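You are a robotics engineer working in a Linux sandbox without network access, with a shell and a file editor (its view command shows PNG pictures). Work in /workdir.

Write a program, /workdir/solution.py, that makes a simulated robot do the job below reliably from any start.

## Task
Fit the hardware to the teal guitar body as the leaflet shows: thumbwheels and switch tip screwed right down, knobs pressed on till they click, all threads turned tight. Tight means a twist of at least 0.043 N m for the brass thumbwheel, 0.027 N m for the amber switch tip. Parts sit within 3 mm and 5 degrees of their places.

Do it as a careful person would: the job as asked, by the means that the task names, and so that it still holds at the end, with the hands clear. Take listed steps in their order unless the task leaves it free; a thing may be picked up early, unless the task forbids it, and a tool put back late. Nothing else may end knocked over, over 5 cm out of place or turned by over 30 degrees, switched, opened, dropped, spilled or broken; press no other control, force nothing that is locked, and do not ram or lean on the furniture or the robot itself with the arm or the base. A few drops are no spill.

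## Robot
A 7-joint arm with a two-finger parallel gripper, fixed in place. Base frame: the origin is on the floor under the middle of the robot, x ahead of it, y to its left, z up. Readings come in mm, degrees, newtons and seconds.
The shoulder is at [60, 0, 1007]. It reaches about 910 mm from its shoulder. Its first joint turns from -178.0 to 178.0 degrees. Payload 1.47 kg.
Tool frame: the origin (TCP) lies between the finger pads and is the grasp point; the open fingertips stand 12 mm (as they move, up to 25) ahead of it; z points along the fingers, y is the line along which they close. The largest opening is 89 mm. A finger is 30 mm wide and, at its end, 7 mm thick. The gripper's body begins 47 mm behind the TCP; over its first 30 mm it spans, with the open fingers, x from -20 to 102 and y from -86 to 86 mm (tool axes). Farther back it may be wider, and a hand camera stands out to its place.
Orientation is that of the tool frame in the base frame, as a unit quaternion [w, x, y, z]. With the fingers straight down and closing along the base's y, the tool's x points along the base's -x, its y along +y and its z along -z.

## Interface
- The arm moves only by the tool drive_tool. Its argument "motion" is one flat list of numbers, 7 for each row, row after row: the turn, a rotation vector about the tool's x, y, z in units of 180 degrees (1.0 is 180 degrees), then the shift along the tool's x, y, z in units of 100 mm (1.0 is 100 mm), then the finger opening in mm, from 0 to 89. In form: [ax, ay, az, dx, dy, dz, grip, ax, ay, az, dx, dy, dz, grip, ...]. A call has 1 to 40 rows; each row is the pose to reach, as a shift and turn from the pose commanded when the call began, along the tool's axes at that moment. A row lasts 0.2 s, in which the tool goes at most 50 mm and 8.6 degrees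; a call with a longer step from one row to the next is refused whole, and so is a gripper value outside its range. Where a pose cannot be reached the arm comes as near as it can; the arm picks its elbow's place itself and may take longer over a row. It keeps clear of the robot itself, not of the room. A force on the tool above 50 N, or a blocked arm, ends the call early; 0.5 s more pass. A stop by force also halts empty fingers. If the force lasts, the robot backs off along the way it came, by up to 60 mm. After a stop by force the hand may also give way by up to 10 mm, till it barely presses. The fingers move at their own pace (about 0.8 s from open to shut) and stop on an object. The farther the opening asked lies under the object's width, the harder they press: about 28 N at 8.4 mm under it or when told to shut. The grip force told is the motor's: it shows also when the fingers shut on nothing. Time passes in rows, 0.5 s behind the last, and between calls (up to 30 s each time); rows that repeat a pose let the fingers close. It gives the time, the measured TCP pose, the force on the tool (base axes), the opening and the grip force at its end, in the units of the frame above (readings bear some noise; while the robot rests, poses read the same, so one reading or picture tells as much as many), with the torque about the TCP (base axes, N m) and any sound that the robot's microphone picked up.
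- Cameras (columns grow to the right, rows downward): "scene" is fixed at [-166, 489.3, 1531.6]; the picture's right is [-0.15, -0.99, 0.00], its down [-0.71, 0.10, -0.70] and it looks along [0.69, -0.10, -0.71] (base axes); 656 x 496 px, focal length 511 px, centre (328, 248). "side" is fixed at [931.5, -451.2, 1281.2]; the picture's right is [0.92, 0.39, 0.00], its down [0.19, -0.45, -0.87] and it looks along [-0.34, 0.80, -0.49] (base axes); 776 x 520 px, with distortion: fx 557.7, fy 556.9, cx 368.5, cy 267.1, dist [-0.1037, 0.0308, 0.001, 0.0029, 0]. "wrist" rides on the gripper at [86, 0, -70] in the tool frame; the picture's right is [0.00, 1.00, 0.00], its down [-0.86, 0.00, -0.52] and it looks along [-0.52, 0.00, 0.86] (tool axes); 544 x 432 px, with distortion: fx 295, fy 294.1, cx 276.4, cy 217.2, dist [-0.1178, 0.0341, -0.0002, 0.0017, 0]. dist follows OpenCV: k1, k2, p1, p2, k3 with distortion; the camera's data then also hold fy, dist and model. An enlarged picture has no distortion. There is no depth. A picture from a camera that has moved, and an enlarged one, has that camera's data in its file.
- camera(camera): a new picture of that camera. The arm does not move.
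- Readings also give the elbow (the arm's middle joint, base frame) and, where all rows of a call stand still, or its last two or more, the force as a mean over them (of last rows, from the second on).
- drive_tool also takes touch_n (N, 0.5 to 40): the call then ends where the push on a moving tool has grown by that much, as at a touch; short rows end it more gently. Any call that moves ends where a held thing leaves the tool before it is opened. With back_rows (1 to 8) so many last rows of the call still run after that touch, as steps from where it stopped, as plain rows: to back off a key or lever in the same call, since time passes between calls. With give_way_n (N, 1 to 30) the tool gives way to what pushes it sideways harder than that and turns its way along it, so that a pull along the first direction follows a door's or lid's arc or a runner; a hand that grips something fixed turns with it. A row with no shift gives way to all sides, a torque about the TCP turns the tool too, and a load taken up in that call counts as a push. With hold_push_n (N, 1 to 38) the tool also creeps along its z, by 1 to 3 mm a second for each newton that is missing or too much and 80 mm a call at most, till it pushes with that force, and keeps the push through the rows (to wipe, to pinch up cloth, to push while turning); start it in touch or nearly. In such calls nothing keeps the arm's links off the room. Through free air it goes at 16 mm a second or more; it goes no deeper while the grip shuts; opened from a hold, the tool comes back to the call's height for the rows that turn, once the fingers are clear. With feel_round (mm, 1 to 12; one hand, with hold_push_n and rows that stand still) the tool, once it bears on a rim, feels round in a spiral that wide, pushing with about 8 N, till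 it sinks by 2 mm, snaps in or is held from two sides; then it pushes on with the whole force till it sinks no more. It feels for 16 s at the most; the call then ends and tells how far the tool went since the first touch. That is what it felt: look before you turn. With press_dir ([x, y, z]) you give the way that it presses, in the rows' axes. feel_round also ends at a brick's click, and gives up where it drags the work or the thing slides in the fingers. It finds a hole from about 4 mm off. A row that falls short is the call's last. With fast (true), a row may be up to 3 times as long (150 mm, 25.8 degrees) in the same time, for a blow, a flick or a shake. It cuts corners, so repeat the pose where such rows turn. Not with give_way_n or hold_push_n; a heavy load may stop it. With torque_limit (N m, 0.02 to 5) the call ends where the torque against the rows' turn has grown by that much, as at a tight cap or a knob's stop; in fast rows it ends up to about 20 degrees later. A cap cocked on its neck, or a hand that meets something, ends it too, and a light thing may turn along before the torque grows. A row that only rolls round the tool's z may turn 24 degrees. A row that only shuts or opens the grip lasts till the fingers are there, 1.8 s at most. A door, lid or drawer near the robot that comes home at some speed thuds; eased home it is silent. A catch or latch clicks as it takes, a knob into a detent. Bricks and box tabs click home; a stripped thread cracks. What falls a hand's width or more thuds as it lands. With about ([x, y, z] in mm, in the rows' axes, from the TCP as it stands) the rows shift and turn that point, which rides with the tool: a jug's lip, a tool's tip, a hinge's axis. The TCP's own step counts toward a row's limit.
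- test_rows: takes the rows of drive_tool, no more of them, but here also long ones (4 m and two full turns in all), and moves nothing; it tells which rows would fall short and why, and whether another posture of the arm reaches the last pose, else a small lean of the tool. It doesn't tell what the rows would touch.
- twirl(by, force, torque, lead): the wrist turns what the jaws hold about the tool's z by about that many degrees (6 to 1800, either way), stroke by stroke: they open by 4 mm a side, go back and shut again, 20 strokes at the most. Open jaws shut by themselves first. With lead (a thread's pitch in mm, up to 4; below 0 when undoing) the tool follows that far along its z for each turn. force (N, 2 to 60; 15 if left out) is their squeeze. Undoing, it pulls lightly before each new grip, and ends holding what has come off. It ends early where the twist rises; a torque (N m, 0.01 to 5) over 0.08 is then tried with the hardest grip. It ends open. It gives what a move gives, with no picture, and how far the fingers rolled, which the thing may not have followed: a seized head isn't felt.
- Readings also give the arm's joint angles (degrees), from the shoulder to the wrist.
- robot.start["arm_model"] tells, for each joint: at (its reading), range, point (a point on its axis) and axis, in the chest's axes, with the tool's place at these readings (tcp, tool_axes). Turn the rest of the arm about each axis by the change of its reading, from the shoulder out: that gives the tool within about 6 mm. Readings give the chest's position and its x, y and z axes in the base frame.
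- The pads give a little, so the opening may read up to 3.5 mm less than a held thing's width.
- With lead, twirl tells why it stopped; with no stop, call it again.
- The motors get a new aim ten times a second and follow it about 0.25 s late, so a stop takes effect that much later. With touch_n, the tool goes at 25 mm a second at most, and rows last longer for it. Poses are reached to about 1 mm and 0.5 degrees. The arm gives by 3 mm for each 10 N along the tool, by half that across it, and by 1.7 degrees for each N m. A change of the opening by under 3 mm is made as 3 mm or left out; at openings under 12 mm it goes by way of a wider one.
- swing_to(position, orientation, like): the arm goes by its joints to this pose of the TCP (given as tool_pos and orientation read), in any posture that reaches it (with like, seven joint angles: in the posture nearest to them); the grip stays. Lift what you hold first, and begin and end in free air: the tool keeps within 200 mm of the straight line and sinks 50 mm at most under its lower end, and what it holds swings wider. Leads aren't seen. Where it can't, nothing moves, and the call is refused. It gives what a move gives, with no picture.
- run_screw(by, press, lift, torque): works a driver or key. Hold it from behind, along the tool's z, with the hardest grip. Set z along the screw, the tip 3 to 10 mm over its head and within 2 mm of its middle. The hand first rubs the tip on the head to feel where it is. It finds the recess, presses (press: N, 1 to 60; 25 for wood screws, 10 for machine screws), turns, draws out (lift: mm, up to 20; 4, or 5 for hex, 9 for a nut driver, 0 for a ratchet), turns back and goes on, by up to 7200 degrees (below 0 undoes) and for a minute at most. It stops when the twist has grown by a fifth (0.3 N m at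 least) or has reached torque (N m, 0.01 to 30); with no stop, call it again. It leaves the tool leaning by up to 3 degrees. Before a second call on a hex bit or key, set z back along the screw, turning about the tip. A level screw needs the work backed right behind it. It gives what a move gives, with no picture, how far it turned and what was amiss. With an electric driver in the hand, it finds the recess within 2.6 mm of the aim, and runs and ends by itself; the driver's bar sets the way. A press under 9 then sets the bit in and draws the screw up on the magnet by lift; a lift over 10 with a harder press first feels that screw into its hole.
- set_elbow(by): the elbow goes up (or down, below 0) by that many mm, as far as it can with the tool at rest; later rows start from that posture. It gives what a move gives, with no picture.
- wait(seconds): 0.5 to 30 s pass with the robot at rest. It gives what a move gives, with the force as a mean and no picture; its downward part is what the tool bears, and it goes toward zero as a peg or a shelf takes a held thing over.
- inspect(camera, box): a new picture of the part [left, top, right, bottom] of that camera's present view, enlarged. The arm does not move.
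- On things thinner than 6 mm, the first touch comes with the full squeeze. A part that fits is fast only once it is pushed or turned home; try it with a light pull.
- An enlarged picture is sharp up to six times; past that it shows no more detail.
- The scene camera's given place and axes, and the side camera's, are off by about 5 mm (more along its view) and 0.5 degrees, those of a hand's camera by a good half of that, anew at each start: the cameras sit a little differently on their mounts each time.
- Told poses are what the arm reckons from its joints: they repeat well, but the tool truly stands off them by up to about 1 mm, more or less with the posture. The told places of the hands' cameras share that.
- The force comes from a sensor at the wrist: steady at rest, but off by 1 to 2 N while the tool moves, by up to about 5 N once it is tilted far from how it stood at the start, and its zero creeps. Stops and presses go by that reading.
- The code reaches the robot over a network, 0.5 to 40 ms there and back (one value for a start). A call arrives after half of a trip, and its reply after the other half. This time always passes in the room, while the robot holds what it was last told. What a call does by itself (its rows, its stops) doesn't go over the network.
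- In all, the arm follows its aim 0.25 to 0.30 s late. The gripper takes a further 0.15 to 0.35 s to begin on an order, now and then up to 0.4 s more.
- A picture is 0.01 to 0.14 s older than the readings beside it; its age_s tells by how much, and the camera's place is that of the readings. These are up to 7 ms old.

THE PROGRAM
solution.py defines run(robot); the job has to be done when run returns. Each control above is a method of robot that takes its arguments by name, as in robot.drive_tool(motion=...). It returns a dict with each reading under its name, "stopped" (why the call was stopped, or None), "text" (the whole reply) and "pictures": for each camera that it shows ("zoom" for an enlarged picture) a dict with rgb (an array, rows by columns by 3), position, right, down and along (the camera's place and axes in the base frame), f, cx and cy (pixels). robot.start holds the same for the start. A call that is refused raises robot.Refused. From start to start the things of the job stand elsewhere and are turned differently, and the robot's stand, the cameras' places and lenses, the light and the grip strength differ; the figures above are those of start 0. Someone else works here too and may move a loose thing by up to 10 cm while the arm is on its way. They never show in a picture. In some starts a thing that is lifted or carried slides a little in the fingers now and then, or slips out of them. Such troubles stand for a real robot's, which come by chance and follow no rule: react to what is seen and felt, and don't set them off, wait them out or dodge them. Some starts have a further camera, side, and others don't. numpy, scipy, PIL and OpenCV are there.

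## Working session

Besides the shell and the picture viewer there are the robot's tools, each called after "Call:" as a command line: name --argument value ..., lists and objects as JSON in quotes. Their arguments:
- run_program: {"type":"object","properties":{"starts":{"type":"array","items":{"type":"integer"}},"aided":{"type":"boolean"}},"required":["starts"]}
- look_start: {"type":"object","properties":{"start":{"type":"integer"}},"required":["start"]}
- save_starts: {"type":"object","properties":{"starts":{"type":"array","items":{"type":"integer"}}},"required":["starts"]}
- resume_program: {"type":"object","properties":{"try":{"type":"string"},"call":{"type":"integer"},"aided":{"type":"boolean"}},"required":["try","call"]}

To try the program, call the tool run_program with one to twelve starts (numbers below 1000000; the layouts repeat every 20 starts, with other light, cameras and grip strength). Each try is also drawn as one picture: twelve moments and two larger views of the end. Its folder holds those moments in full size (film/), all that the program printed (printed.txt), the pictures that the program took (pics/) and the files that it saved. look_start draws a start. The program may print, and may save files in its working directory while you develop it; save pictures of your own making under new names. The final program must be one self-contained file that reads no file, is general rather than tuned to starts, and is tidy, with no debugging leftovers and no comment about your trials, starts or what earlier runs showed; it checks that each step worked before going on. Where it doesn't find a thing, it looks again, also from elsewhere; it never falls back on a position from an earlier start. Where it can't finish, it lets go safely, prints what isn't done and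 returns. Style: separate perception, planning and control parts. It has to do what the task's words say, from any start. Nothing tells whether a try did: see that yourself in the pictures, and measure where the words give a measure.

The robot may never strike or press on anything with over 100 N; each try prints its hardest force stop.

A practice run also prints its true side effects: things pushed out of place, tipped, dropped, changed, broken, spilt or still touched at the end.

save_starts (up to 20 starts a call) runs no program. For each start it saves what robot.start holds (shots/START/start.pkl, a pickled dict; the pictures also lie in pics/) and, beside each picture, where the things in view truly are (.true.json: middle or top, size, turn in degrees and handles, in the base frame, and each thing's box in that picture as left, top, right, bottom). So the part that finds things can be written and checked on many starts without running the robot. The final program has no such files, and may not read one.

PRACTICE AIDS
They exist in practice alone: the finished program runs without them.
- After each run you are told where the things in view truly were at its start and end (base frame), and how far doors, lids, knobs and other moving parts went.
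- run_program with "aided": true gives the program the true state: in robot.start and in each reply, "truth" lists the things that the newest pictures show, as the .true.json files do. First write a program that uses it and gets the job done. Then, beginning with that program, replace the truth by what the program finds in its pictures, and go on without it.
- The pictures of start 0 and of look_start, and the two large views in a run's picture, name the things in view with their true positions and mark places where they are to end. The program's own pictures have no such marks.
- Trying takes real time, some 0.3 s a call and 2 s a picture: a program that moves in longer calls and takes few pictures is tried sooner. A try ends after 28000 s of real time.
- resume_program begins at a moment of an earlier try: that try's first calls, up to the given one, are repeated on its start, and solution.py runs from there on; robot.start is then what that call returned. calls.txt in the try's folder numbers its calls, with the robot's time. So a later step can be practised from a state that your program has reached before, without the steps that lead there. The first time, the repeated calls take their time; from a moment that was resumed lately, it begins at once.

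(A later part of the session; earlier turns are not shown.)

```bash
cd /workdir && wc -l src/*.py && cat src/a_geometry.py
```

```text
   491 src/a_geometry.py
   729 src/b_perception.py
   366 src/c_planning.py
   334 src/d_control.py
   392 src/e_job.py
  2312 total
"""Fits the hardware to the guitar body in the order of the leaflet.

Lengths are in mm, angles in degrees, and poses are 4 x 4 matrices in the base
frame. The file has five parts: geometry, perception, planning, control, the job.
"""
import copy
import itertools
from dataclasses import dataclass
from functools import cached_property, lru_cache

import cv2
import numpy as np
from scipy.ndimage import gaussian_filter1d
from scipy.spatial import ConvexHull
from scipy.spatial.transform import Rotation


# =============================================================================
# Geometry: poses, and the shapes of the guitar, its hardware and the hand
# =============================================================================

def shift(x=0.0, y=0.0, z=0.0):
    pose = np.eye(4)
    pose[:3, 3] = x, y, z
    return pose


def turn(x=0.0, y=0.0, z=0.0):
    """The pose that turns by this rotation vector."""
    pose = np.eye(4)
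    pose[:3, :3] = Rotation.from_rotvec([x, y, z], degrees=True).as_matrix()
    return pose


def step_pose(step):
    """The pose for six numbers: a shift, then a rotation vector."""
    return shift(*step[:3]) @ turn(*step[3:])


def pose_step(pose):
    return np.r_[pose[:3, 3], Rotation.from_matrix(pose[:3, :3]).as_rotvec(degrees=True)]


def inverse(pose):
    back = np.eye(4)
    back[:3, :3] = pose[:3, :3].T
    back[:3, 3] = -pose[:3, :3].T @ pose[:3, 3]
    return back


def raised(pose, height):
    return shift(z=height) @ pose


def apply(pose, points):
    return np.asarray(points, float) @ pose[:3, :3].T + pose[:3, 3]


def turn_between(start, end):
    """The angle by which one pose is turned against the other."""
    return float(np.linalg.norm(pose_step(inverse(start) @ end)[3:]))


def unit(vectors):
    return vectors / (np.linalg.norm(vectors, axis=-1, keepdims=True) + 1e-12)


def wrap(angle, period=360.0):
    return (angle + period / 2) % period - period / 2


def heading(vector):
    return float(np.degrees(np.arctan2(vector[1], vector[0])))


def tilt(pose):
    """The angle between the pose's z axis and straight up."""
    return float(np.degrees(np.arccos(np.clip(pose[2, 2], -1, 1))))


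def upright(pose, level=None):
    """The pose without its tilt, and at this level."""
    return shift(*pose[:2, 3], pose[2, 3] if level is None else level) @ turn(z=heading(pose[:3, 0]))


def box_corners(*ranges):
    return np.array(list(itertools.product(*ranges)), float)


def surface_points(ranges, spacing):
    axes = [np.linspace(a, b, int(abs(b - a) / spacing) + 2) for a, b in ranges]
    points = box_corners(*axes)
    return points[np.any([np.isin(points[:, k], ranges[k]) for k in range(3)], axis=0)]


def circle_points(radius, z, centre=(0, 0), count=48):
    angle = np.linspace(0, 2 * np.pi, count, endpoint=False)
    return np.c_[centre[0] + radius * np.cos(angle), centre[1] + radius * np.sin(angle),
                 np.full(count, float(z))]


def rectangle_points(half_x, half_y, z, centre=(0, 0)):
    signs = np.array([(-1, -1), (1, -1), (1, 1), (-1, 1)])
    return np.c_[signs * (half_x, half_y) + centre, np.full(4, float(z))]


def turned_points(profile, centre=(0, 0)):
    """Points of the solid that a profile of (radius, z) pairs sweeps about z."""
    return np.vstack([circle_points(radius, z, centre, 40) for radius, z in profile])


def resample(corners, spacing, least=12):
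    """Evenly spaced points of a closed polygon, with its direction at each."""
    sides = np.roll(corners, -1, axis=0) - corners
    lengths = np.linalg.norm(sides, axis=1)
    ends = np.cumsum(lengths)
    count = max(least, int(ends[-1] / spacing))
    along = (np.arange(count) + 0.5) * ends[-1] / count
    side = np.searchsorted(ends, along)
    directions = unit(sides[side])
    return corners[side] + directions * (along - ends[side] + lengths[side])[:, None], directions


class Solid:
    """The convex hull of some points."""

    def __init__(self, points):
        hull = ConvexHull(points)
        self.points = hull.points[hull.vertices]
        self.planes = np.unique(np.round(hull.equations, 5), axis=0)
        self.centre = (self.points.min(0) + self.points.max(0)) / 2
        self.radius = np.linalg.norm(self.points - self.centre, axis=1).max()

    def contains(self, points):
        return (points @ self.planes[:, :3].T + self.planes[:, 3]).max(1) < 0.1

    def silhouette(self, eye, spacing):
        along = unit(self.centre - eye)
        across = unit(np.cross(along, np.eye(3)[np.argmin(abs(along))]))
        rays = self.points - eye
        flat = np.c_[rays @ across, rays @ np.cross(along, across)] / (rays @ along)[:, None]
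        order = cv2.convexHull((flat * 1000).astype(np.float32), returnPoints=False)
        return resample(self.points[order.ravel()], spacing)

    def hides(self, points, eye, margin):
        """Which points the solid, grown by the margin, hides from the eye."""
        rays = eye - points
        miss = np.linalg.norm(np.cross(self.centre - points, unit(rays)), axis=1)
        hidden = miss < self.radius + 2 * abs(margin)
        if hidden.any():
            height = points[hidden] @ self.planes[:, :3].T + self.planes[:, 3] - margin
            slope = rays[hidden] @ self.planes[:, :3].T
            cross = -height / np.where(abs(slope) < 1e-9, 1e-9, slope)
            enter = np.where(slope <= -1e-9, cross, 0).max(1).clip(0)
            hidden[hidden] = enter < np.where(slope > -1e-9, cross, 1).min(1).clip(None, 1)
        return hidden


class Shape:
    """A rigid thing as it shows in pictures: creases, and solids with silhouettes."""

    def __init__(self, creases=(), rounded=(), solids=(), spacing=1.5):
        samples = [resample(np.asarray(crease, float), spacing) for crease in creases]
        self.points = np.vstack([s[0] for s in samples] + [np.zeros((0, 3))])
        self.directions = np.vstack([s[1] for s in samples] + [np.zeros((0, 3))])
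        self.rounded = [Solid(points) for points in rounded]
        self.solids = self.rounded + [Solid(points) for points in solids]
        self.spacing = spacing
        points = np.vstack([self.points] + [solid.points for solid in self.solids])
        self.low, self.high = points.min(0), points.max(0)
        self.middle = (self.low + self.high) / 2

    def hides(self, points, eye, margin):
        hidden = np.zeros(len(points), bool)
        for solid in self.solids:
            hidden |= solid.hides(points, eye, margin)
        return hidden

    def bounds(self, margin=0.0):
        """The corners of the box round the shape."""
        return box_corners(*zip(self.low - margin, self.high + margin))

    @cached_property
    def shell(self):
        """Points all over the box round the shape."""
        return surface_points(list(zip(self.low, self.high)), 3)

    @cached_property
    def underside(self):
        """Points spread over the face on which the shape stands."""
        points = box_corners(*[np.linspace(-half, half, int(half) + 1) for half in self.high[:2] - 0.1], (2,))
        return points[np.any([solid.contains(points) for solid in self.solids], axis=0)] * (1, 1, 0)

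    @cached_property
    def core(self):
        """Points well inside the solids."""
        return np.vstack([(s.centre + share * (s.points - s.centre))[::1 + len(s.points) // 16]
                          for s in self.solids if s.radius > 8 for share in (0.2, 0.4, 0.55, 0.7)])

    def contour(self, eye):
        """The edge points seen from the eye, and the edges' directions there."""
        outlines = [solid.silhouette(eye, self.spacing) for solid in self.rounded]
        points = np.vstack([self.points] + [o[0] for o in outlines])
        directions = np.vstack([self.directions] + [o[1] for o in outlines])
        seen = ~self.hides(points, eye, -0.15)
        return points[seen], directions[seen]


class Assembly:
    """Shapes that are fixed to one another, each with its pose."""

    def __init__(self, members):
        self.members = members

    def contour(self, eye):
        contours = []
        for member in self.members:
            shape, pose = member
            points, directions = shape.contour(apply(inverse(pose), eye))
            points, directions = apply(pose, points), directions @ pose[:3, :3].T
            seen = ~hidden_by([other for other in self.members if other is not member], points, eye)
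            contours.append((points[seen], directions[seen]))
        return tuple(map(np.vstack, zip(*contours)))


def hidden_by(blockers, points, eye):
    """Which points lie behind any of the shapes, each given with its pose."""
    hidden = np.zeros(len(points), bool)
    for shape, pose in blockers:
        back = inverse(pose)
        hidden[~hidden] = shape.hides(apply(back, points[~hidden]), apply(back, eye), 0.7)
    return hidden


def box_creases(half_x, half_y, height):
    return [rectangle_points(half_x, half_y, z) for z in (0, height)]


def bar_shape(half_x, half_y, height, holes, hole_radius, studs=()):
    creases = box_creases(half_x, half_y, height)
    creases += [circle_points(hole_radius, height, (0, y)) for y in holes]
    block = box_corners((-half_x, half_x), (-half_y, half_y), (0, height))
    return Shape(creases, rounded=studs, solids=[block])


def pickup_shape():
    ball = 2 * unit(box_corners(*[np.linspace(-1, 1, 6)] * 3))
    cover = (box_corners((-17, 17), (-33, 33), (2, 24))[:, None] + ball).reshape(-1, 3)
    poles = [circle_points(2.4, 26.3, (x, y)) for x in (-9, 9) for y in range(-25, 26, 10)]
    return Shape(poles, rounded=[cover])


def ring_shape():
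    walls = [box_corners((s * 19.75, s * 23.5), (-46, 46), (0, 7.4)) for s in (-1, 1)]
    walls += [box_corners((-23.5, 23.5), (s * 35.75, s * 46), (0, 7.4)) for s in (-1, 1)]
    return Shape(box_creases(23.4, 45.9, 7.4) + box_creases(19.75, 35.75, 7.4), solids=walls)


# The guitar's frame lies on its top, in the middle of the bridge pickup's cavity,
# with x toward the neck.
USUAL_TABLE = 740.0
BODY_HEIGHT = 42.0
BOARD_HEIGHT = 8.0
CAVITIES = ((0, 0), (85, 0))
NECK_POCKET = rectangle_points(30, 27, -16, (155, 0))
BRIDGE_POSTS = ((-52, 37), (-52, -37))
TAIL_STUDS = ((-102, 41), (-102, -41))
POT_SHAFTS = ((-80, -105), (-130, -105))
SWITCH_POST = (-30, -105)
FLANK = [(-200, 0), (-199, 30), (-195, 62), (-188, 89), (-174, 115), (-151, 140), (-120, 158),
         (-90, 162), (-60, 159), (-30, 150), (2, 136), (34, 115), (47, 111), (61, 111),
         (76, 113), (138, 134), (155, 136)]
HORNS = [(184, 133), (214, 122), (227, 105), (221, 94), (188, 80), (166, 58), (166, 46),
         (184, 29), (184, -29), (164, -52), (170, -78), (186, -94), (190, -104), (186, -119),
         (170, -133)]
OUTLINE = np.array([(x, y, 0) for x, y in FLANK + HORNS] + [(x, -y, 0) for x, y in FLANK[:0:-1]],
                   float)


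def guitar_shape():
    creases, rounded, solids = [], [], []
    for centre in CAVITIES:
        creases += [rectangle_points(19.85, 35.85, -1.2, centre), rectangle_points(17.7, 33.7, -12, centre)]
        rims = [rectangle_points(19.85 + out, 35.85 + out, z, centre)
                for out, z in ((0, -16), (0, -1.2), (1.2, 0), (9, 0))]
        solids += [np.vstack([rim[[k - 1, k]] for rim in rims]) for k in range(4)]
    for centre in BRIDGE_POSTS:
        creases.append(circle_points(5, 4, centre))
        rounded.append(turned_points([(2, 4), (2, 23), (0.6, 24)], centre))
    for centre in TAIL_STUDS:
        creases += [circle_points(r, z, centre) for r, z in ((7, 3), (3.45, 19.4), (2, 21))]
        solids.append(turned_points([(3.45, 3), (3.45, 19.4), (2, 21)], centre))
    for centre in POT_SHAFTS:
        creases += [circle_points(r, z, centre) for r, z in ((4.5, 2.8), (3, 15.9), (2, 17))]
        solids.append(turned_points([(3, 3), (3, 15.9), (2, 17)], centre))
    creases += [circle_points(r, z, SWITCH_POST) for r, z in ((4.5, 2.8), (3, 8), (1, 18))]
    rounded.append(turned_points([(2, 8), (2, 16.7), (1, 18)], SWITCH_POST))
    solids.append(turned_points([(3, 3), (3, 8)], SWITCH_POST))
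    return Shape(creases, rounded, solids)


LEAFLET_ZONE = box_corners((-170, 280), (215, 400), (0, 240))
GUITAR = guitar_shape()
GUITAR_TOP = Shape([OUTLINE] + [rectangle_points(20.4, 36.4, 0, c) for c in CAVITIES], spacing=5.0)
BOARD = Shape([rectangle_points(80, 120, BOARD_HEIGHT)], spacing=5.0)


@dataclass(frozen=True)
class Hold:
    """Two parallel faces by which the fingers can take a part."""
    width: float            # from one face to the other
    length: float
    heights: tuple          # from where to where the faces reach over the part's underside
    lengthwise: bool = False    # the fingers close along the part's y, not along its x
    offset: float = 0.0     # from the part's middle, along the line of closing
    cost: float = 0.0

    @property
    def levels(self):
        return np.arange(self.heights[0] + 0.25, self.heights[1], 0.5)


@dataclass(frozen=True, eq=False)
class Kind:
    """A kind of part. Its frame lies in the middle of its underside, with y along its length."""
    name: str
    colour: str
    shape: Shape
    holds: tuple
    entry: float            # how high over the guitar's top it meets its posts or its rim,
    rest: float             # how high it comes to rest when it is put on,
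    home: float             # and how high it ends
    round: bool = False
    rack: tuple = ()        # the peg or the rails on which it may be laid out
    twist: float = 0.0      # the twist in N m at which its thread is tight
    clicks: bool = False

    @property
    def spins(self):
        """The turns about its z axis that leave the part as it is."""
        return [turn(z=angle) for angle in range(0, 360, 15 if self.round else 180)]

    @property
    def rack_height(self):
        return -self.rack[0][:, 2].min()

    @property
    def rolls(self):
        return self.round and self.shape.high[2] > self.shape.high[0]

    @property
    def least_score(self):
        """How much of its outline has to show; less where its colour gives it away."""
        return 0.4 if self.colour == 'black' else 0.52

    def is_lying(self, pose):
        return self.rolls and tilt(pose) > 45


def pickup_kind(name, colour):
    holds = Hold(38, 66, (2, 24)), Hold(70, 34, (2, 24), lengthwise=True, cost=0.6)
    return Kind(name, colour, pickup_shape(), holds, entry=0, rest=-12, home=-12)


BLACK_PICKUP = pickup_kind('black pickup', 'black')
GOLD_PICKUP = pickup_kind('gold pickup', 'gold')
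RING = Kind('pickup ring', 'grey', ring_shape(),
            (Hold(47, 92, (0, 7.4)), Hold(10.2, 24, (0, 7.4), True, offset=40.85, cost=2.0)),
            entry=14.5, rest=0, home=0)
BRIDGE = Kind('bridge', 'grey',
              bar_shape(6.9, 43.9, 10.7, (-37, 37), 2.8,
                        [box_corners((-2, 2), (y - 3.8, y + 3.8), (10.7, 14.2))
                         for y in 10.4 * (np.arange(6) - 2.5)]),
              (Hold(14, 88, (0, 10.7)),), entry=24, rest=9, home=9)
TAILPIECE = Kind('tailpiece', 'grey', bar_shape(8.9, 50.9, 12.9, (-41, 41), 4.3),
                 (Hold(18, 102, (0, 12.9)),), entry=21, rest=3, home=3)
PLATE = Kind('control plate', 'grey', bar_shape(16, 70, 3, (-50, 0, 50), 5.25),
             (Hold(32, 140, (0, 3)),), entry=18, rest=0, home=0,
             rack=tuple(box_corners((-23, 23), (y - 4, y + 4), (-8, 0)) for y in (-27, 27)))
WHEEL = Kind('thumbwheel', 'gold',
             Shape([circle_points(10, 5), circle_points(2.2, 5)],
                   [turned_points([(10, 0), (10, 5)])], spacing=1.0),
             (Hold(20, 2, (0, 5)),), entry=24, rest=7, home=4, round=True, twist=0.043,
             rack=(turned_points([(4, -7), (2, 5)]),))
TIP = Kind('switch tip', 'amber',
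           Shape([circle_points(2.9, 0)],
                 [turned_points([(6.2, 0), (6.2, 14.9), (4.8, 17), (3.1, 18.4), (0.1, 19)])], spacing=0.7),
           (Hold(12.4, 2, (0, 14)),), entry=18, rest=10.5, home=8, round=True, twist=0.027)
KNOB = Kind('knob', 'black',
            Shape([circle_points(9.45, 15.7)],
                  [turned_points([(9.8, 0), (9.85, 7.5), (9.45, 15.7), (7.6, 17), (5, 18), (0.1, 19.1)])],
                  spacing=1.0),
            (Hold(19.8, 2, (0, 14)),), entry=17, rest=5.5, home=3.5, round=True, clicks=True)
UNFASTENED = RING, BLACK_PICKUP, GOLD_PICKUP, BRIDGE, TAILPIECE
KINDS = PLATE, *UNFASTENED, WHEEL, KNOB, TIP


@dataclass(frozen=True)
class Step:
    """A step of the leaflet: a part, and its place in the guitar's frame."""
    kind: Kind
    place: tuple
    yaw: float = 0.0
    around: 'Step' = None   # the part that this one goes round

    def seat(self, height):
        return shift(*self.place, height) @ turn(z=self.yaw)


PICKUP_STEPS = Step(BLACK_PICKUP, CAVITIES[0]), Step(GOLD_PICKUP, CAVITIES[1])
STEPS = [*(Step(WHEEL, post) for post in BRIDGE_POSTS), *PICKUP_STEPS,
         *(Step(RING, step.place, around=step) for step in PICKUP_STEPS),
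         Step(BRIDGE, (BRIDGE_POSTS[0][0], 0)), Step(TAILPIECE, (TAIL_STUDS[0][0], 0)),
         Step(PLATE, POT_SHAFTS[0], 90), Step(TIP, SWITCH_POST),
         *(Step(KNOB, shaft) for shaft in POT_SHAFTS)]


def fingertip_reach(opening):
    """How far the fingertips stand ahead of the TCP; they swing on 55 mm links."""
    return float(np.sqrt(55 ** 2 - (opening / 2 - 9) ** 2) - 30)


HAND_BODY = [((-38, 38), (-52, 52), (-300, -47)), ((60, 104), (-22, 22), (-100, -55))]


def finger_blocks(opening):
    """The fingers as boxes in the tool frame: pads, backs and links."""
    tip, half = fingertip_reach(opening), opening / 2
    return [block for s in (-1, 1) for block in (
        ((-15, 15), (s * half, s * (half + 7)), (tip - 42, tip)),
        ((-8, 8), (s * half, s * (half + 13)), (tip - 42, tip - 7)),
        ((-15, 15), (s * half, s * (half + 42)), (-90, tip - 40)))]


@lru_cache(maxsize=None)
def fingers_shape(opening):
    return Shape(solids=[box_corners(*block) for block in finger_blocks(opening)])


@lru_cache(maxsize=None)
def hand_points(opening):
    """Points all over the hand, closest together at the fingertips."""
    blocks = zip(finger_blocks(opening) + HAND_BODY, (4, 4, 12) * 2 + (20, 12))
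    return np.vstack([surface_points(block, spacing) for block, spacing in blocks])


def fingertip_soles(opening):
    """The end faces of the two fingers, a little proud."""
    end, half = fingertip_reach(opening) - 0.5, opening / 2
    return [box_corners((-15, 15), (s * (half + 1), s * (half + 7)), (end,)) for s in (-1, 1)]


def fingertips_shape(opening):
    """The ends of the fingers' plates and pads; they serve to calibrate the hand's camera."""
    def slab(half_x, ys, end):
        arc = [(half_x - 3 + 3 * np.cos(a), end - 3 + 3 * np.sin(a))
               for a in np.radians([0, 30, 60, 90])]
        return [(s * x, y, z) for x, z in arc + [(half_x, end - 17)] for y in ys for s in (-1, 1)]

    tip, half = fingertip_reach(opening), opening / 2
    finger = np.array(slab(15.2, (half + 2.1, half + 7.05), tip)
                      + slab(14.35, (half, half + 2.1), tip - 1.1))
    return Shape(rounded=[finger, finger * (1, -1, 1)], spacing=0.5)


class Relief:
    """How high things stand on the table, on a millimetre grid."""
    CORNER, SIZE = np.array([-500, -1000]), (2000, 1700)

    def __init__(self, table):
        self.heights = np.full(self.SIZE, table, np.float32)
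        self.grown = {0: self.heights}

    def paint(self, outline, height):
        cv2.fillPoly(self.heights, [np.int32(np.round(outline[:, :2] - self.CORNER))], float(height))

    def add(self, solids):
        """Stands convex things on it, each given by its points."""
        for points in sorted(solids, key=lambda points: points[:, 2].max()):
            self.paint(cv2.convexHull(np.float32(points[:, :2]))[:, 0], points[:, 2].max())

    def under(self, points, margin=0):
        """The greatest height within the margin of each point."""
        if margin not in self.grown:
            disc = cv2.getStructuringElement(cv2.MORPH_ELLIPSE, (2 * margin + 1,) * 2)
            self.grown[margin] = cv2.dilate(self.heights, disc)
        columns, rows = np.int32(np.round(points[:, :2] - self.CORNER)).T
        return self.grown[margin][rows.clip(0, self.SIZE[0] - 1), columns.clip(0, self.SIZE[1] - 1)]

    def clearance(self, points, margin):
        return float((points[:, 2] - self.under(points, margin)).min())
```

```bash
cd /workdir && sed -n 1,420p src/b_perception.py
```

```text
# =============================================================================
# Perception
# =============================================================================

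def edge_field(image, faint):
    """For each pixel, the doubled direction of its colour edge; near zero where there is none."""
    smooth = cv2.GaussianBlur(image, (0, 0), 0.8)
    across, down = (cv2.Sobel(smooth, cv2.CV_32F, *order, scale=1 / 8) for order in ((1, 0), (0, 1)))
    xx, yy, xy = (across * across).sum(2), (down * down).sum(2), (across * down).sum(2)
    return np.dstack([xx - yy, 2 * xy]) / (xx + yy + (2.5 * faint) ** 2)[:, :, None]


def doubled(normals):
    return np.c_[normals[:, 0] ** 2 - normals[:, 1] ** 2, 2 * normals[:, 0] * normals[:, 1]]


class View:
    """An enlarged (so undistorted) picture and the camera that took it."""

    def __init__(self, picture, mount_error=None, blockers=()):
        self.image = np.asarray(picture['rgb'], np.float32)
        self.size = np.array(self.image.shape[1::-1])
        self.focal = float(picture['f'])
        self.centre = np.array([picture['cx'], picture['cy']]) - 0.5
        axes = np.array([picture['right'], picture['down'], picture['along']], float).T
        self.told = shift(*picture['position'])
        self.told[:3, :3] = Rotation.from_matrix(axes).as_matrix()
        self.pose = self.told if mount_error is None else self.told @ mount_error
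        self.blockers = list(blockers)
        grain = cv2.Laplacian(self.image[:, :, 1], cv2.CV_32F)
        self.faint = 1.5 + 0.3 * float(np.median(abs(grain)))

    @property
    def eye(self):
        return self.pose[:3, 3]

    def pixels(self, local):
        """Pixels of points that are given in the camera's frame."""
        return self.focal * local[..., :2] / np.maximum(local[..., 2:], 1.0) + self.centre

    def project(self, points):
        return self.pixels(apply(inverse(self.pose), points))

    def holds(self, pixels):
        return ((pixels > 4) & (pixels < self.size - 5)).all(-1)

    def cast(self, pixels, level):
        """Where the rays through the pixels meet a level plane."""
        rays = np.c_[(pixels - self.centre) / self.focal, np.ones(len(pixels))] @ self.pose[:3, :3].T
        return self.eye + rays * ((level - self.eye[2]) / np.minimum(rays[:, 2], -0.3))[:, None]

    def shows(self, points):
        """Which points lie in the picture, and behind none of its blockers."""
        local = apply(inverse(self.pose), points)
        seen = self.holds(self.pixels(local)) & (local[:, 2] > 20)
        seen[seen] = ~hidden_by(self.blockers, points[seen], self.eye)
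        return seen

    def behind(self, blockers):
        """The same view, with more things in the way."""
        view = copy.copy(self)
        view.blockers = self.blockers + list(blockers)
        return view

    def sample(self, pixels):
        pixels = pixels.astype(np.float32)
        return cv2.remap(self.image, pixels[..., 0], pixels[..., 1], cv2.INTER_LINEAR,
                         borderMode=cv2.BORDER_REPLICATE)

    @cached_property
    def edge_field(self):
        return edge_field(self.image, self.faint)

    def edge_offsets(self, pixels, normals, reach):
        """How far along each normal the likeliest edge lies, and whether there is one."""
        steps = np.arange(-np.ceil(reach) - 3, np.ceil(reach) + 3.1, 0.5)
        line = pixels[:, None] + steps[:, None] * normals[:, None]
        sideways = (normals[:, ::-1] * (-1, 1))[:, None]
        strips = [self.sample(line + k * sideways) for k in (-1.5, -0.5, 0.5, 1.5)]
        profile = gaussian_filter1d(np.mean(strips, axis=0), 2.0, axis=1, order=1)
        slope = 2 * np.linalg.norm(profile, axis=2)
        askew = gaussian_filter1d(strips[3] - strips[0], 2.0, axis=1)
        aligned = np.linalg.norm(askew, axis=2) / 3 < 0.6 * slope
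        peak = np.zeros_like(aligned)
        peak[:, 1:-1] = (slope[:, 1:-1] > slope[:, :-2]) & (slope[:, 1:-1] >= slope[:, 2:])
        peak &= aligned & (abs(steps) <= reach) & (slope > self.faint)
        merit = peak * np.sqrt(slope) * np.exp(-(steps / reach) ** 2)
        rows, best = np.arange(len(pixels)), merit.argmax(1).clip(1, len(steps) - 2)
        before, top, after = (slope[rows, best + k] for k in (-1, 0, 1))
        fine = 0.25 * (before - after) / np.minimum(before - 2 * top + after, -1e-6)
        return steps[best] + fine.clip(-0.25, 0.25), merit.max(1) > 0


@dataclass
class Edges:
    """The edge points of a shape in one view, matched with the picture's edges."""
    view: View
    points: np.ndarray      # in the shape's frame
    normals: np.ndarray     # in the picture
    targets: np.ndarray     # pixels where the edges were found
    found: np.ndarray
    scale: float            # pixels for a mm
    seen: float             # the share of the contour that the view shows

    def misfit(self, pose):
        pixels = self.view.project(apply(pose, self.points))
        return ((self.targets - pixels) * self.normals).sum(1)

    def score(self, pose):
        """The share of the points that lie on an edge; those of rarer directions count more."""
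        bins = np.int32(np.arctan2(*self.normals.T) % np.pi / np.pi * 5.99)
        hits = self.found & (abs(self.misfit(pose)) < 0.5 + 0.2 * self.scale)
        return np.average(hits, weights=(np.bincount(bins)[bins] + len(bins) / 10) ** -0.7)

    def slopes(self, pose):
        """How the edges move with a step of the shape, and with one of the camera."""
        to_camera = inverse(self.view.pose) @ pose
        local = apply(to_camera, self.points)
        depth = local[:, 2:]
        pull = self.view.focal / depth * np.c_[
            self.normals, -(self.normals * local[:, :2] / depth).sum(1)]
        own = pull @ to_camera[:3, :3]
        return np.c_[own, np.radians(np.cross(self.points, own)),
                     -pull, -np.radians(np.cross(local, pull))]


def visible_edges(shape, pose, view):
    """The shape's edge points that the view shows, each matched with its own pixel."""
    points, directions = shape.contour(apply(inverse(pose), view.eye))
    seen = view.shows(apply(pose, points))
    if seen.sum() < 6:
        return None
    points, directions = points[seen], directions[seen]
    pixels = view.project(apply(pose, points))
    along = unit(view.project(apply(pose, points + 0.1 * directions)) - pixels)
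    scale = view.focal / np.median(apply(inverse(view.pose) @ pose, points)[:, 2])
    return Edges(view, points, along[:, ::-1] * (-1, 1), pixels, seen[seen], scale, seen.mean())


def match_edges(edges, reach):
    """Matches each edge point with the likeliest edge within reach."""
    offsets, edges.found = edges.view.edge_offsets(edges.targets, edges.normals,
                                                   max(1.5, reach * edges.scale))
    edges.targets = edges.targets + offsets[:, None] * edges.normals
    return edges


def match_shifted(edges, reach):
    """Matches the whole contour at once, at the shift in the picture that suits it best."""
    radius = reach * edges.scale
    stride = max(1.0, radius / 12)
    steps = np.arange(-12, 13) * stride
    shifts = np.array([s for s in itertools.product(steps, steps) if np.hypot(*s) <= radius])
    places = (edges.targets + shifts[:, None]).astype(np.float32)
    found = cv2.remap(cv2.GaussianBlur(edges.view.edge_field, (0, 0), stride),
                      places[..., 0], places[..., 1], cv2.INTER_LINEAR)
    merit = (found * doubled(edges.normals)).sum((1, 2))
    merit *= 1 - 0.15 * (shifts ** 2).sum(1) / radius ** 2
    edges.targets = edges.targets + shifts[merit.argmax()]
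    return edges


@dataclass
class Fit:
    pose: np.ndarray
    score: float    # the share of the visible edge points that lie on an edge
    seen: float     # the share of the edge points that were visible, in the best view


def fit_shape(shape, guess, views, doubt, search=0.0, reaches=(1.5, 1.0, 0.6, 0.4), mount_doubt=None):
    """Moves the shape from the guess till its edges lie on those of the pictures.

    doubt tells how far off the guess may be, for a shift along and a turn about
    each of the shape's axes. With mount_doubt the views' common mount error is
    fitted too, and the views' poses are updated.
    """
    pose, camera = guess, views[0].pose
    count = 6 if mount_doubt is None else 12
    stiffness = np.r_[doubt, mount_doubt or ()] ** -2.0
    rounds = [(match_shifted, search)] * bool(search) + [(match_edges, reach) for reach in reaches]
    for matcher, reach in rounds:
        visible = [visible_edges(shape, pose, view) for view in views]
        matches = [matcher(edges, reach) for edges in visible if edges]
        if not matches:
            return Fit(guess, 0.0, 0.0)
        for _ in range(4):
            strayed = np.r_[pose_step(inverse(guess) @ pose),
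                            pose_step(inverse(camera) @ views[0].pose)][:count]
            normal, pull = np.diag(stiffness), -stiffness * strayed
            for match in matches:
                misfit, slopes = match.misfit(pose), match.slopes(pose)[:, :count]
                spread = max(0.4, reach * match.scale / 3)
                noise = 1.0 + 0.3 * match.scale
                weights = match.found / (1 + (misfit / spread) ** 2) / noise ** 2
                normal += slopes.T @ (slopes * weights[:, None])
                pull += slopes.T @ (misfit * weights)
            step = np.linalg.solve(normal, pull)
            pose = pose @ step_pose(step[:6])
            if mount_doubt:
                for view in views:
                    view.pose = view.pose @ step_pose(step[6:])
    score = np.average([m.score(pose) for m in matches], weights=[m.seen for m in matches])
    return Fit(pose, float(score), max(m.seen for m in matches))


def refit_each(shape, fit, views):
    """Scores a fit in each view apart, as the arm's postures put them a millimetre out.

    The pose is the one that suits the last view.
    """
    fits = [fit_shape(shape, fit.pose, [view], (1, 1, 0.7, 0.1, 0.1, 0.1), reaches=(1.5, 0.8, 0.5))
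            for view in views]
    if not fit.seen:
        return fit
    return Fit(fits[-1].pose, np.average([f.score for f in fits], weights=[f.seen + 1e-6 for f in fits]),
               fit.seen)


def level_grid(low, high, level, cell):
    """The points of a grid on a level plane, in rows along x."""
    xs, ys = (np.arange(low[k], high[k], cell) for k in (0, 1))
    return np.dstack([*np.meshgrid(xs, ys), np.full((len(ys), len(xs)), float(level))])


def on_level(eye, points, level):
    """Where the eye sees the points on a level plane."""
    return eye + (points - eye) * (level - eye[2]) / (points[..., 2:] - eye[2])


def peaks(merit, count, gap):
    """The indices of the highest points of a map, at least gap cells apart."""
    merit, found = merit.astype(np.float32), []
    while len(found) < count and merit.max() > 0:
        row, column = np.unravel_index(merit.argmax(), merit.shape)
        found.append((row, column))
        cv2.circle(merit, (int(column), int(row)), int(gap), 0, -1)
    return found


def teal_bodies(views, level):
    """Rough poses at which the pictures show a teal patch like the guitar's top."""
    cell, half = 5, 55
    grid = level_grid((-400, -900), (1100, 900), level, cell)
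    teal = np.zeros(grid.shape[:2], np.float32)
    for view in views:
        pixels = view.project(grid)
        red, green, blue = np.moveaxis(view.sample(pixels), -1, 0)
        hue = (np.minimum(green, 1.35 * blue) - red) / (green + red + 20)
        teal = np.maximum(teal, view.holds(pixels) * np.clip((hue - 0.02) / 0.08, 0, 1))
    yaws, merits = range(0, 360, 6), []
    for yaw in yaws:
        body = np.zeros((2 * half + 1,) * 2, np.float32)
        cv2.fillPoly(body, [np.int32(apply(turn(z=yaw), OUTLINE)[:, :2] / cell + half + 0.5)], 1)
        border = cv2.dilate(body, np.ones((13, 13))) - body
        merits.append(cv2.filter2D(teal, -1, (body - border / 2) / body.sum()))
    merits = np.array(merits)
    return [shift(*grid[at]) @ turn(z=yaws[merits[:, at[0], at[1]].argmax()])
            for at in peaks(merits.max(0) - 0.1, 3, 200 / cell)]


class EdgeMap:
    """A view laid onto a level plane, with a map of its edges for each of twelve directions."""
    BORDER = 130

    def __init__(self, view, level, cell):
        corners = view.cast(box_corners((0, view.size[0]), (0, view.size[1])), level)
        self.view, self.level, self.cell = view, level, cell
        fine = level_grid(corners.min(0), corners.max(0), level, cell / 2)
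        pixels = view.project(fine)
        colours = view.sample(pixels)
        edges = edge_field(colours, view.faint) * view.holds(pixels)[..., None]
        self.grid = fine[::2, ::2]
        self.colours = cv2.blur(colours, (7, 7))[::2, ::2]
        self.maps = []
        for angle in np.radians(np.arange(12) * 30):
            along = np.clip((edges @ np.float32([np.cos(angle), np.sin(angle)]) - 0.35) / 0.5, 0, 1)
            spread = cv2.GaussianBlur(cv2.dilate(along, np.ones((3, 3))), (0, 0), 0.8)
            self.maps.append(np.pad(spread[::2, ::2], self.BORDER))

    def covered(self, outlines):
        """Which cells lie within the outlines."""
        cells = np.zeros(self.grid.shape[:2], np.uint8)
        for outline in outlines:
            cv2.fillPoly(cells, [np.int32((outline[:, :2] - self.grid[0, 0, :2]) / self.cell)], 1)
        return cells > 0

    def merit(self, shape, pose, rows, columns, eye):
        """How well the shape's contour lies on edges, with its middle at each of these cells."""
        points, directions = shape.contour(apply(inverse(pose), eye))
        every = max(1, len(points) // 90)
        start, end, middle = (on_level(eye, apply(pose, p[::every]), self.level)
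                              for p in (points, points + 0.1 * directions, shape.middle[None]))
        along = end - start
        bins = np.round(np.degrees(np.arctan2(along[:, 0], -along[:, 1])) / 15).astype(int) % 12
        cells = np.round((start - middle)[:, :2] / self.cell).astype(int) + self.BORDER
        total = np.zeros((rows.stop - rows.start, columns.stop - columns.start), np.float32)
        for (x, y), k in zip(cells, bins):
            total += self.maps[k][rows.start + y:rows.stop + y, columns.start + x:columns.stop + x]
        return total / len(cells)

    def scan(self, shape, poses, count, gap, tiles=1, allowed=True):
        """The places where the shape, in one of these poses shifted sideways, matches best.

        With several tiles, each sees the shape from the camera's own direction.
        """
        merits = np.zeros((len(poses), *self.grid.shape[:2]), np.float32)
        cuts = [np.linspace(0, size, tiles + 1).astype(int) for size in self.grid.shape[:2]]
        for row, column in itertools.product(range(tiles), repeat=2):
            rows, columns = slice(*cuts[0][row:row + 2]), slice(*cuts[1][column:column + 2])
            middle = self.grid[rows, columns].mean((0, 1)) if tiles > 1 else self.view.eye
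            eye = self.view.eye - middle * (1, 1, 0)
            for merit, pose in zip(merits, poses):
                merit[rows, columns] = self.merit(shape, pose, rows, columns, eye)
        found = []
        for row, column in peaks(merits.max(0) * allowed - 0.3, count, gap / self.cell):
            pose = poses[merits[:, row, column].argmax()]
            middle = apply(pose, shape.middle)
            found.append(shift(*on_level(self.view.eye, self.grid[row, column], middle[2]) - middle) @ pose)
        return found


def find_guitar(view, level):
    """The best fit of the guitar's outline and cavities to an overview."""
    poses = [shift(z=level) @ turn(z=yaw) for yaw in range(0, 360, 2)]
    fits = [fit_shape(GUITAR_TOP, pose, [view], (8, 8, 15, 0.1, 0.1, 3), reaches=(8, 5, 3, 2))
            for pose in EdgeMap(view, level, 4.0).scan(GUITAR_TOP, poses, 3, 20)]
    best = max(fits, key=lambda fit: fit.score, default=None)
    return best and Fit(upright(best.pose), best.score, best.seen)


def find_board(views, level):
    """The pose of the board that the views show, or None."""
    poses = [shift(z=level) @ turn(z=yaw) for yaw in range(0, 180, 2)]
    guesses = [guess for view in views
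               for guess in EdgeMap(view, level + BOARD_HEIGHT, 3.0).scan(BOARD, poses, 2, 20)]
    fits = [fit_shape(BOARD, guess, views, (5, 5, 1, 0.1, 0.1, 2), reaches=(5, 3, 2, 1))
            for guess in guesses]
    best = max((refit_each(BOARD, fit, views) for fit in fits), key=lambda fit: fit.score, default=None)
    log('board', best and best.score) #dev
    if not best or best.score < 0.5:
        return None
    return upright(best.pose, level)


def has_colour(colour, rgb):
    """Glare turns gold white, so all that is not black passes for gold."""
    grey = rgb.min(-1) + 7 > 0.47 * rgb.max(-1)
    black = grey & (rgb.max(-1) < 165)
    return {'grey': grey, 'black': black, 'gold': ~black,
            'amber': rgb[..., 2] < 0.36 * rgb[..., 0]}[colour]


def shows_colour(kind, pose, views):
    """Whether the part has its colour in the view where it glares least."""
    points = apply(pose, kind.shape.core)
    shown = [(view, points[view.shows(points)]) for view in views]
    colours = [np.median(view.sample(view.project(seen)[None])[0], axis=0)
               for view, seen in shown if len(seen) > len(points) / 3]
    if kind.colour == 'grey':
        return any(has_colour('grey', rgb) for rgb in colours)
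    return bool(colours) and has_colour(kind.colour, min(colours, key=np.sum))


def footprint(shape, pose):
    """The outline of the shape from above."""
    points = np.vstack([solid.points for solid in shape.solids] or [shape.points])
    return cv2.convexHull(np.float32(apply(pose, points)[:, :2]))[:, 0]


@dataclass(eq=False)
class Thing:
    kind: Kind
    pose: np.ndarray
    score: float = 1.0

    @property
    def middle(self):
        return apply(self.pose, self.kind.shape.middle)

    @property
    def merit(self):
        """A small round outline lies on edges by chance more easily."""
        return self.score - 0.2 * self.kind.round

    def overlaps(self, other):
        outlines = [footprint(thing.kind.shape, thing.pose) for thing in (self, other)]
        return cv2.intersectConvexConvex(*outlines)[0] > 0.3 * min(map(cv2.contourArea, outlines))

    def coincides(self, other):
        return self.kind.shape.middle[2] == other.kind.shape.middle[2] and (
            np.linalg.norm((self.middle - other.middle)[:2]) < 5)

    def rivals(self, other):
        """Whether only one of the two can be real. Two clear sightings may lie on one another."""
        clear = self.kind is not other.kind and min(self.score, other.score) > 0.75
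        return self.coincides(other) or self.overlaps(other) and not clear


@dataclass
class Held:
    """A part in the hand."""
    kind: Kind
    pose: np.ndarray        # in the tool frame
    width: float
    origin: 'Stance'        # how it was taken

    def thing(self, tool):
        return Thing(self.kind, tool @ self.pose)

    @property
    def points(self):
        return apply(self.pose, self.kind.shape.shell)


def resting_poses(kind, level):
    """The ways in which a part can lie on a level surface."""
    size = kind.shape.high - kind.shape.low
    if not kind.round:
```

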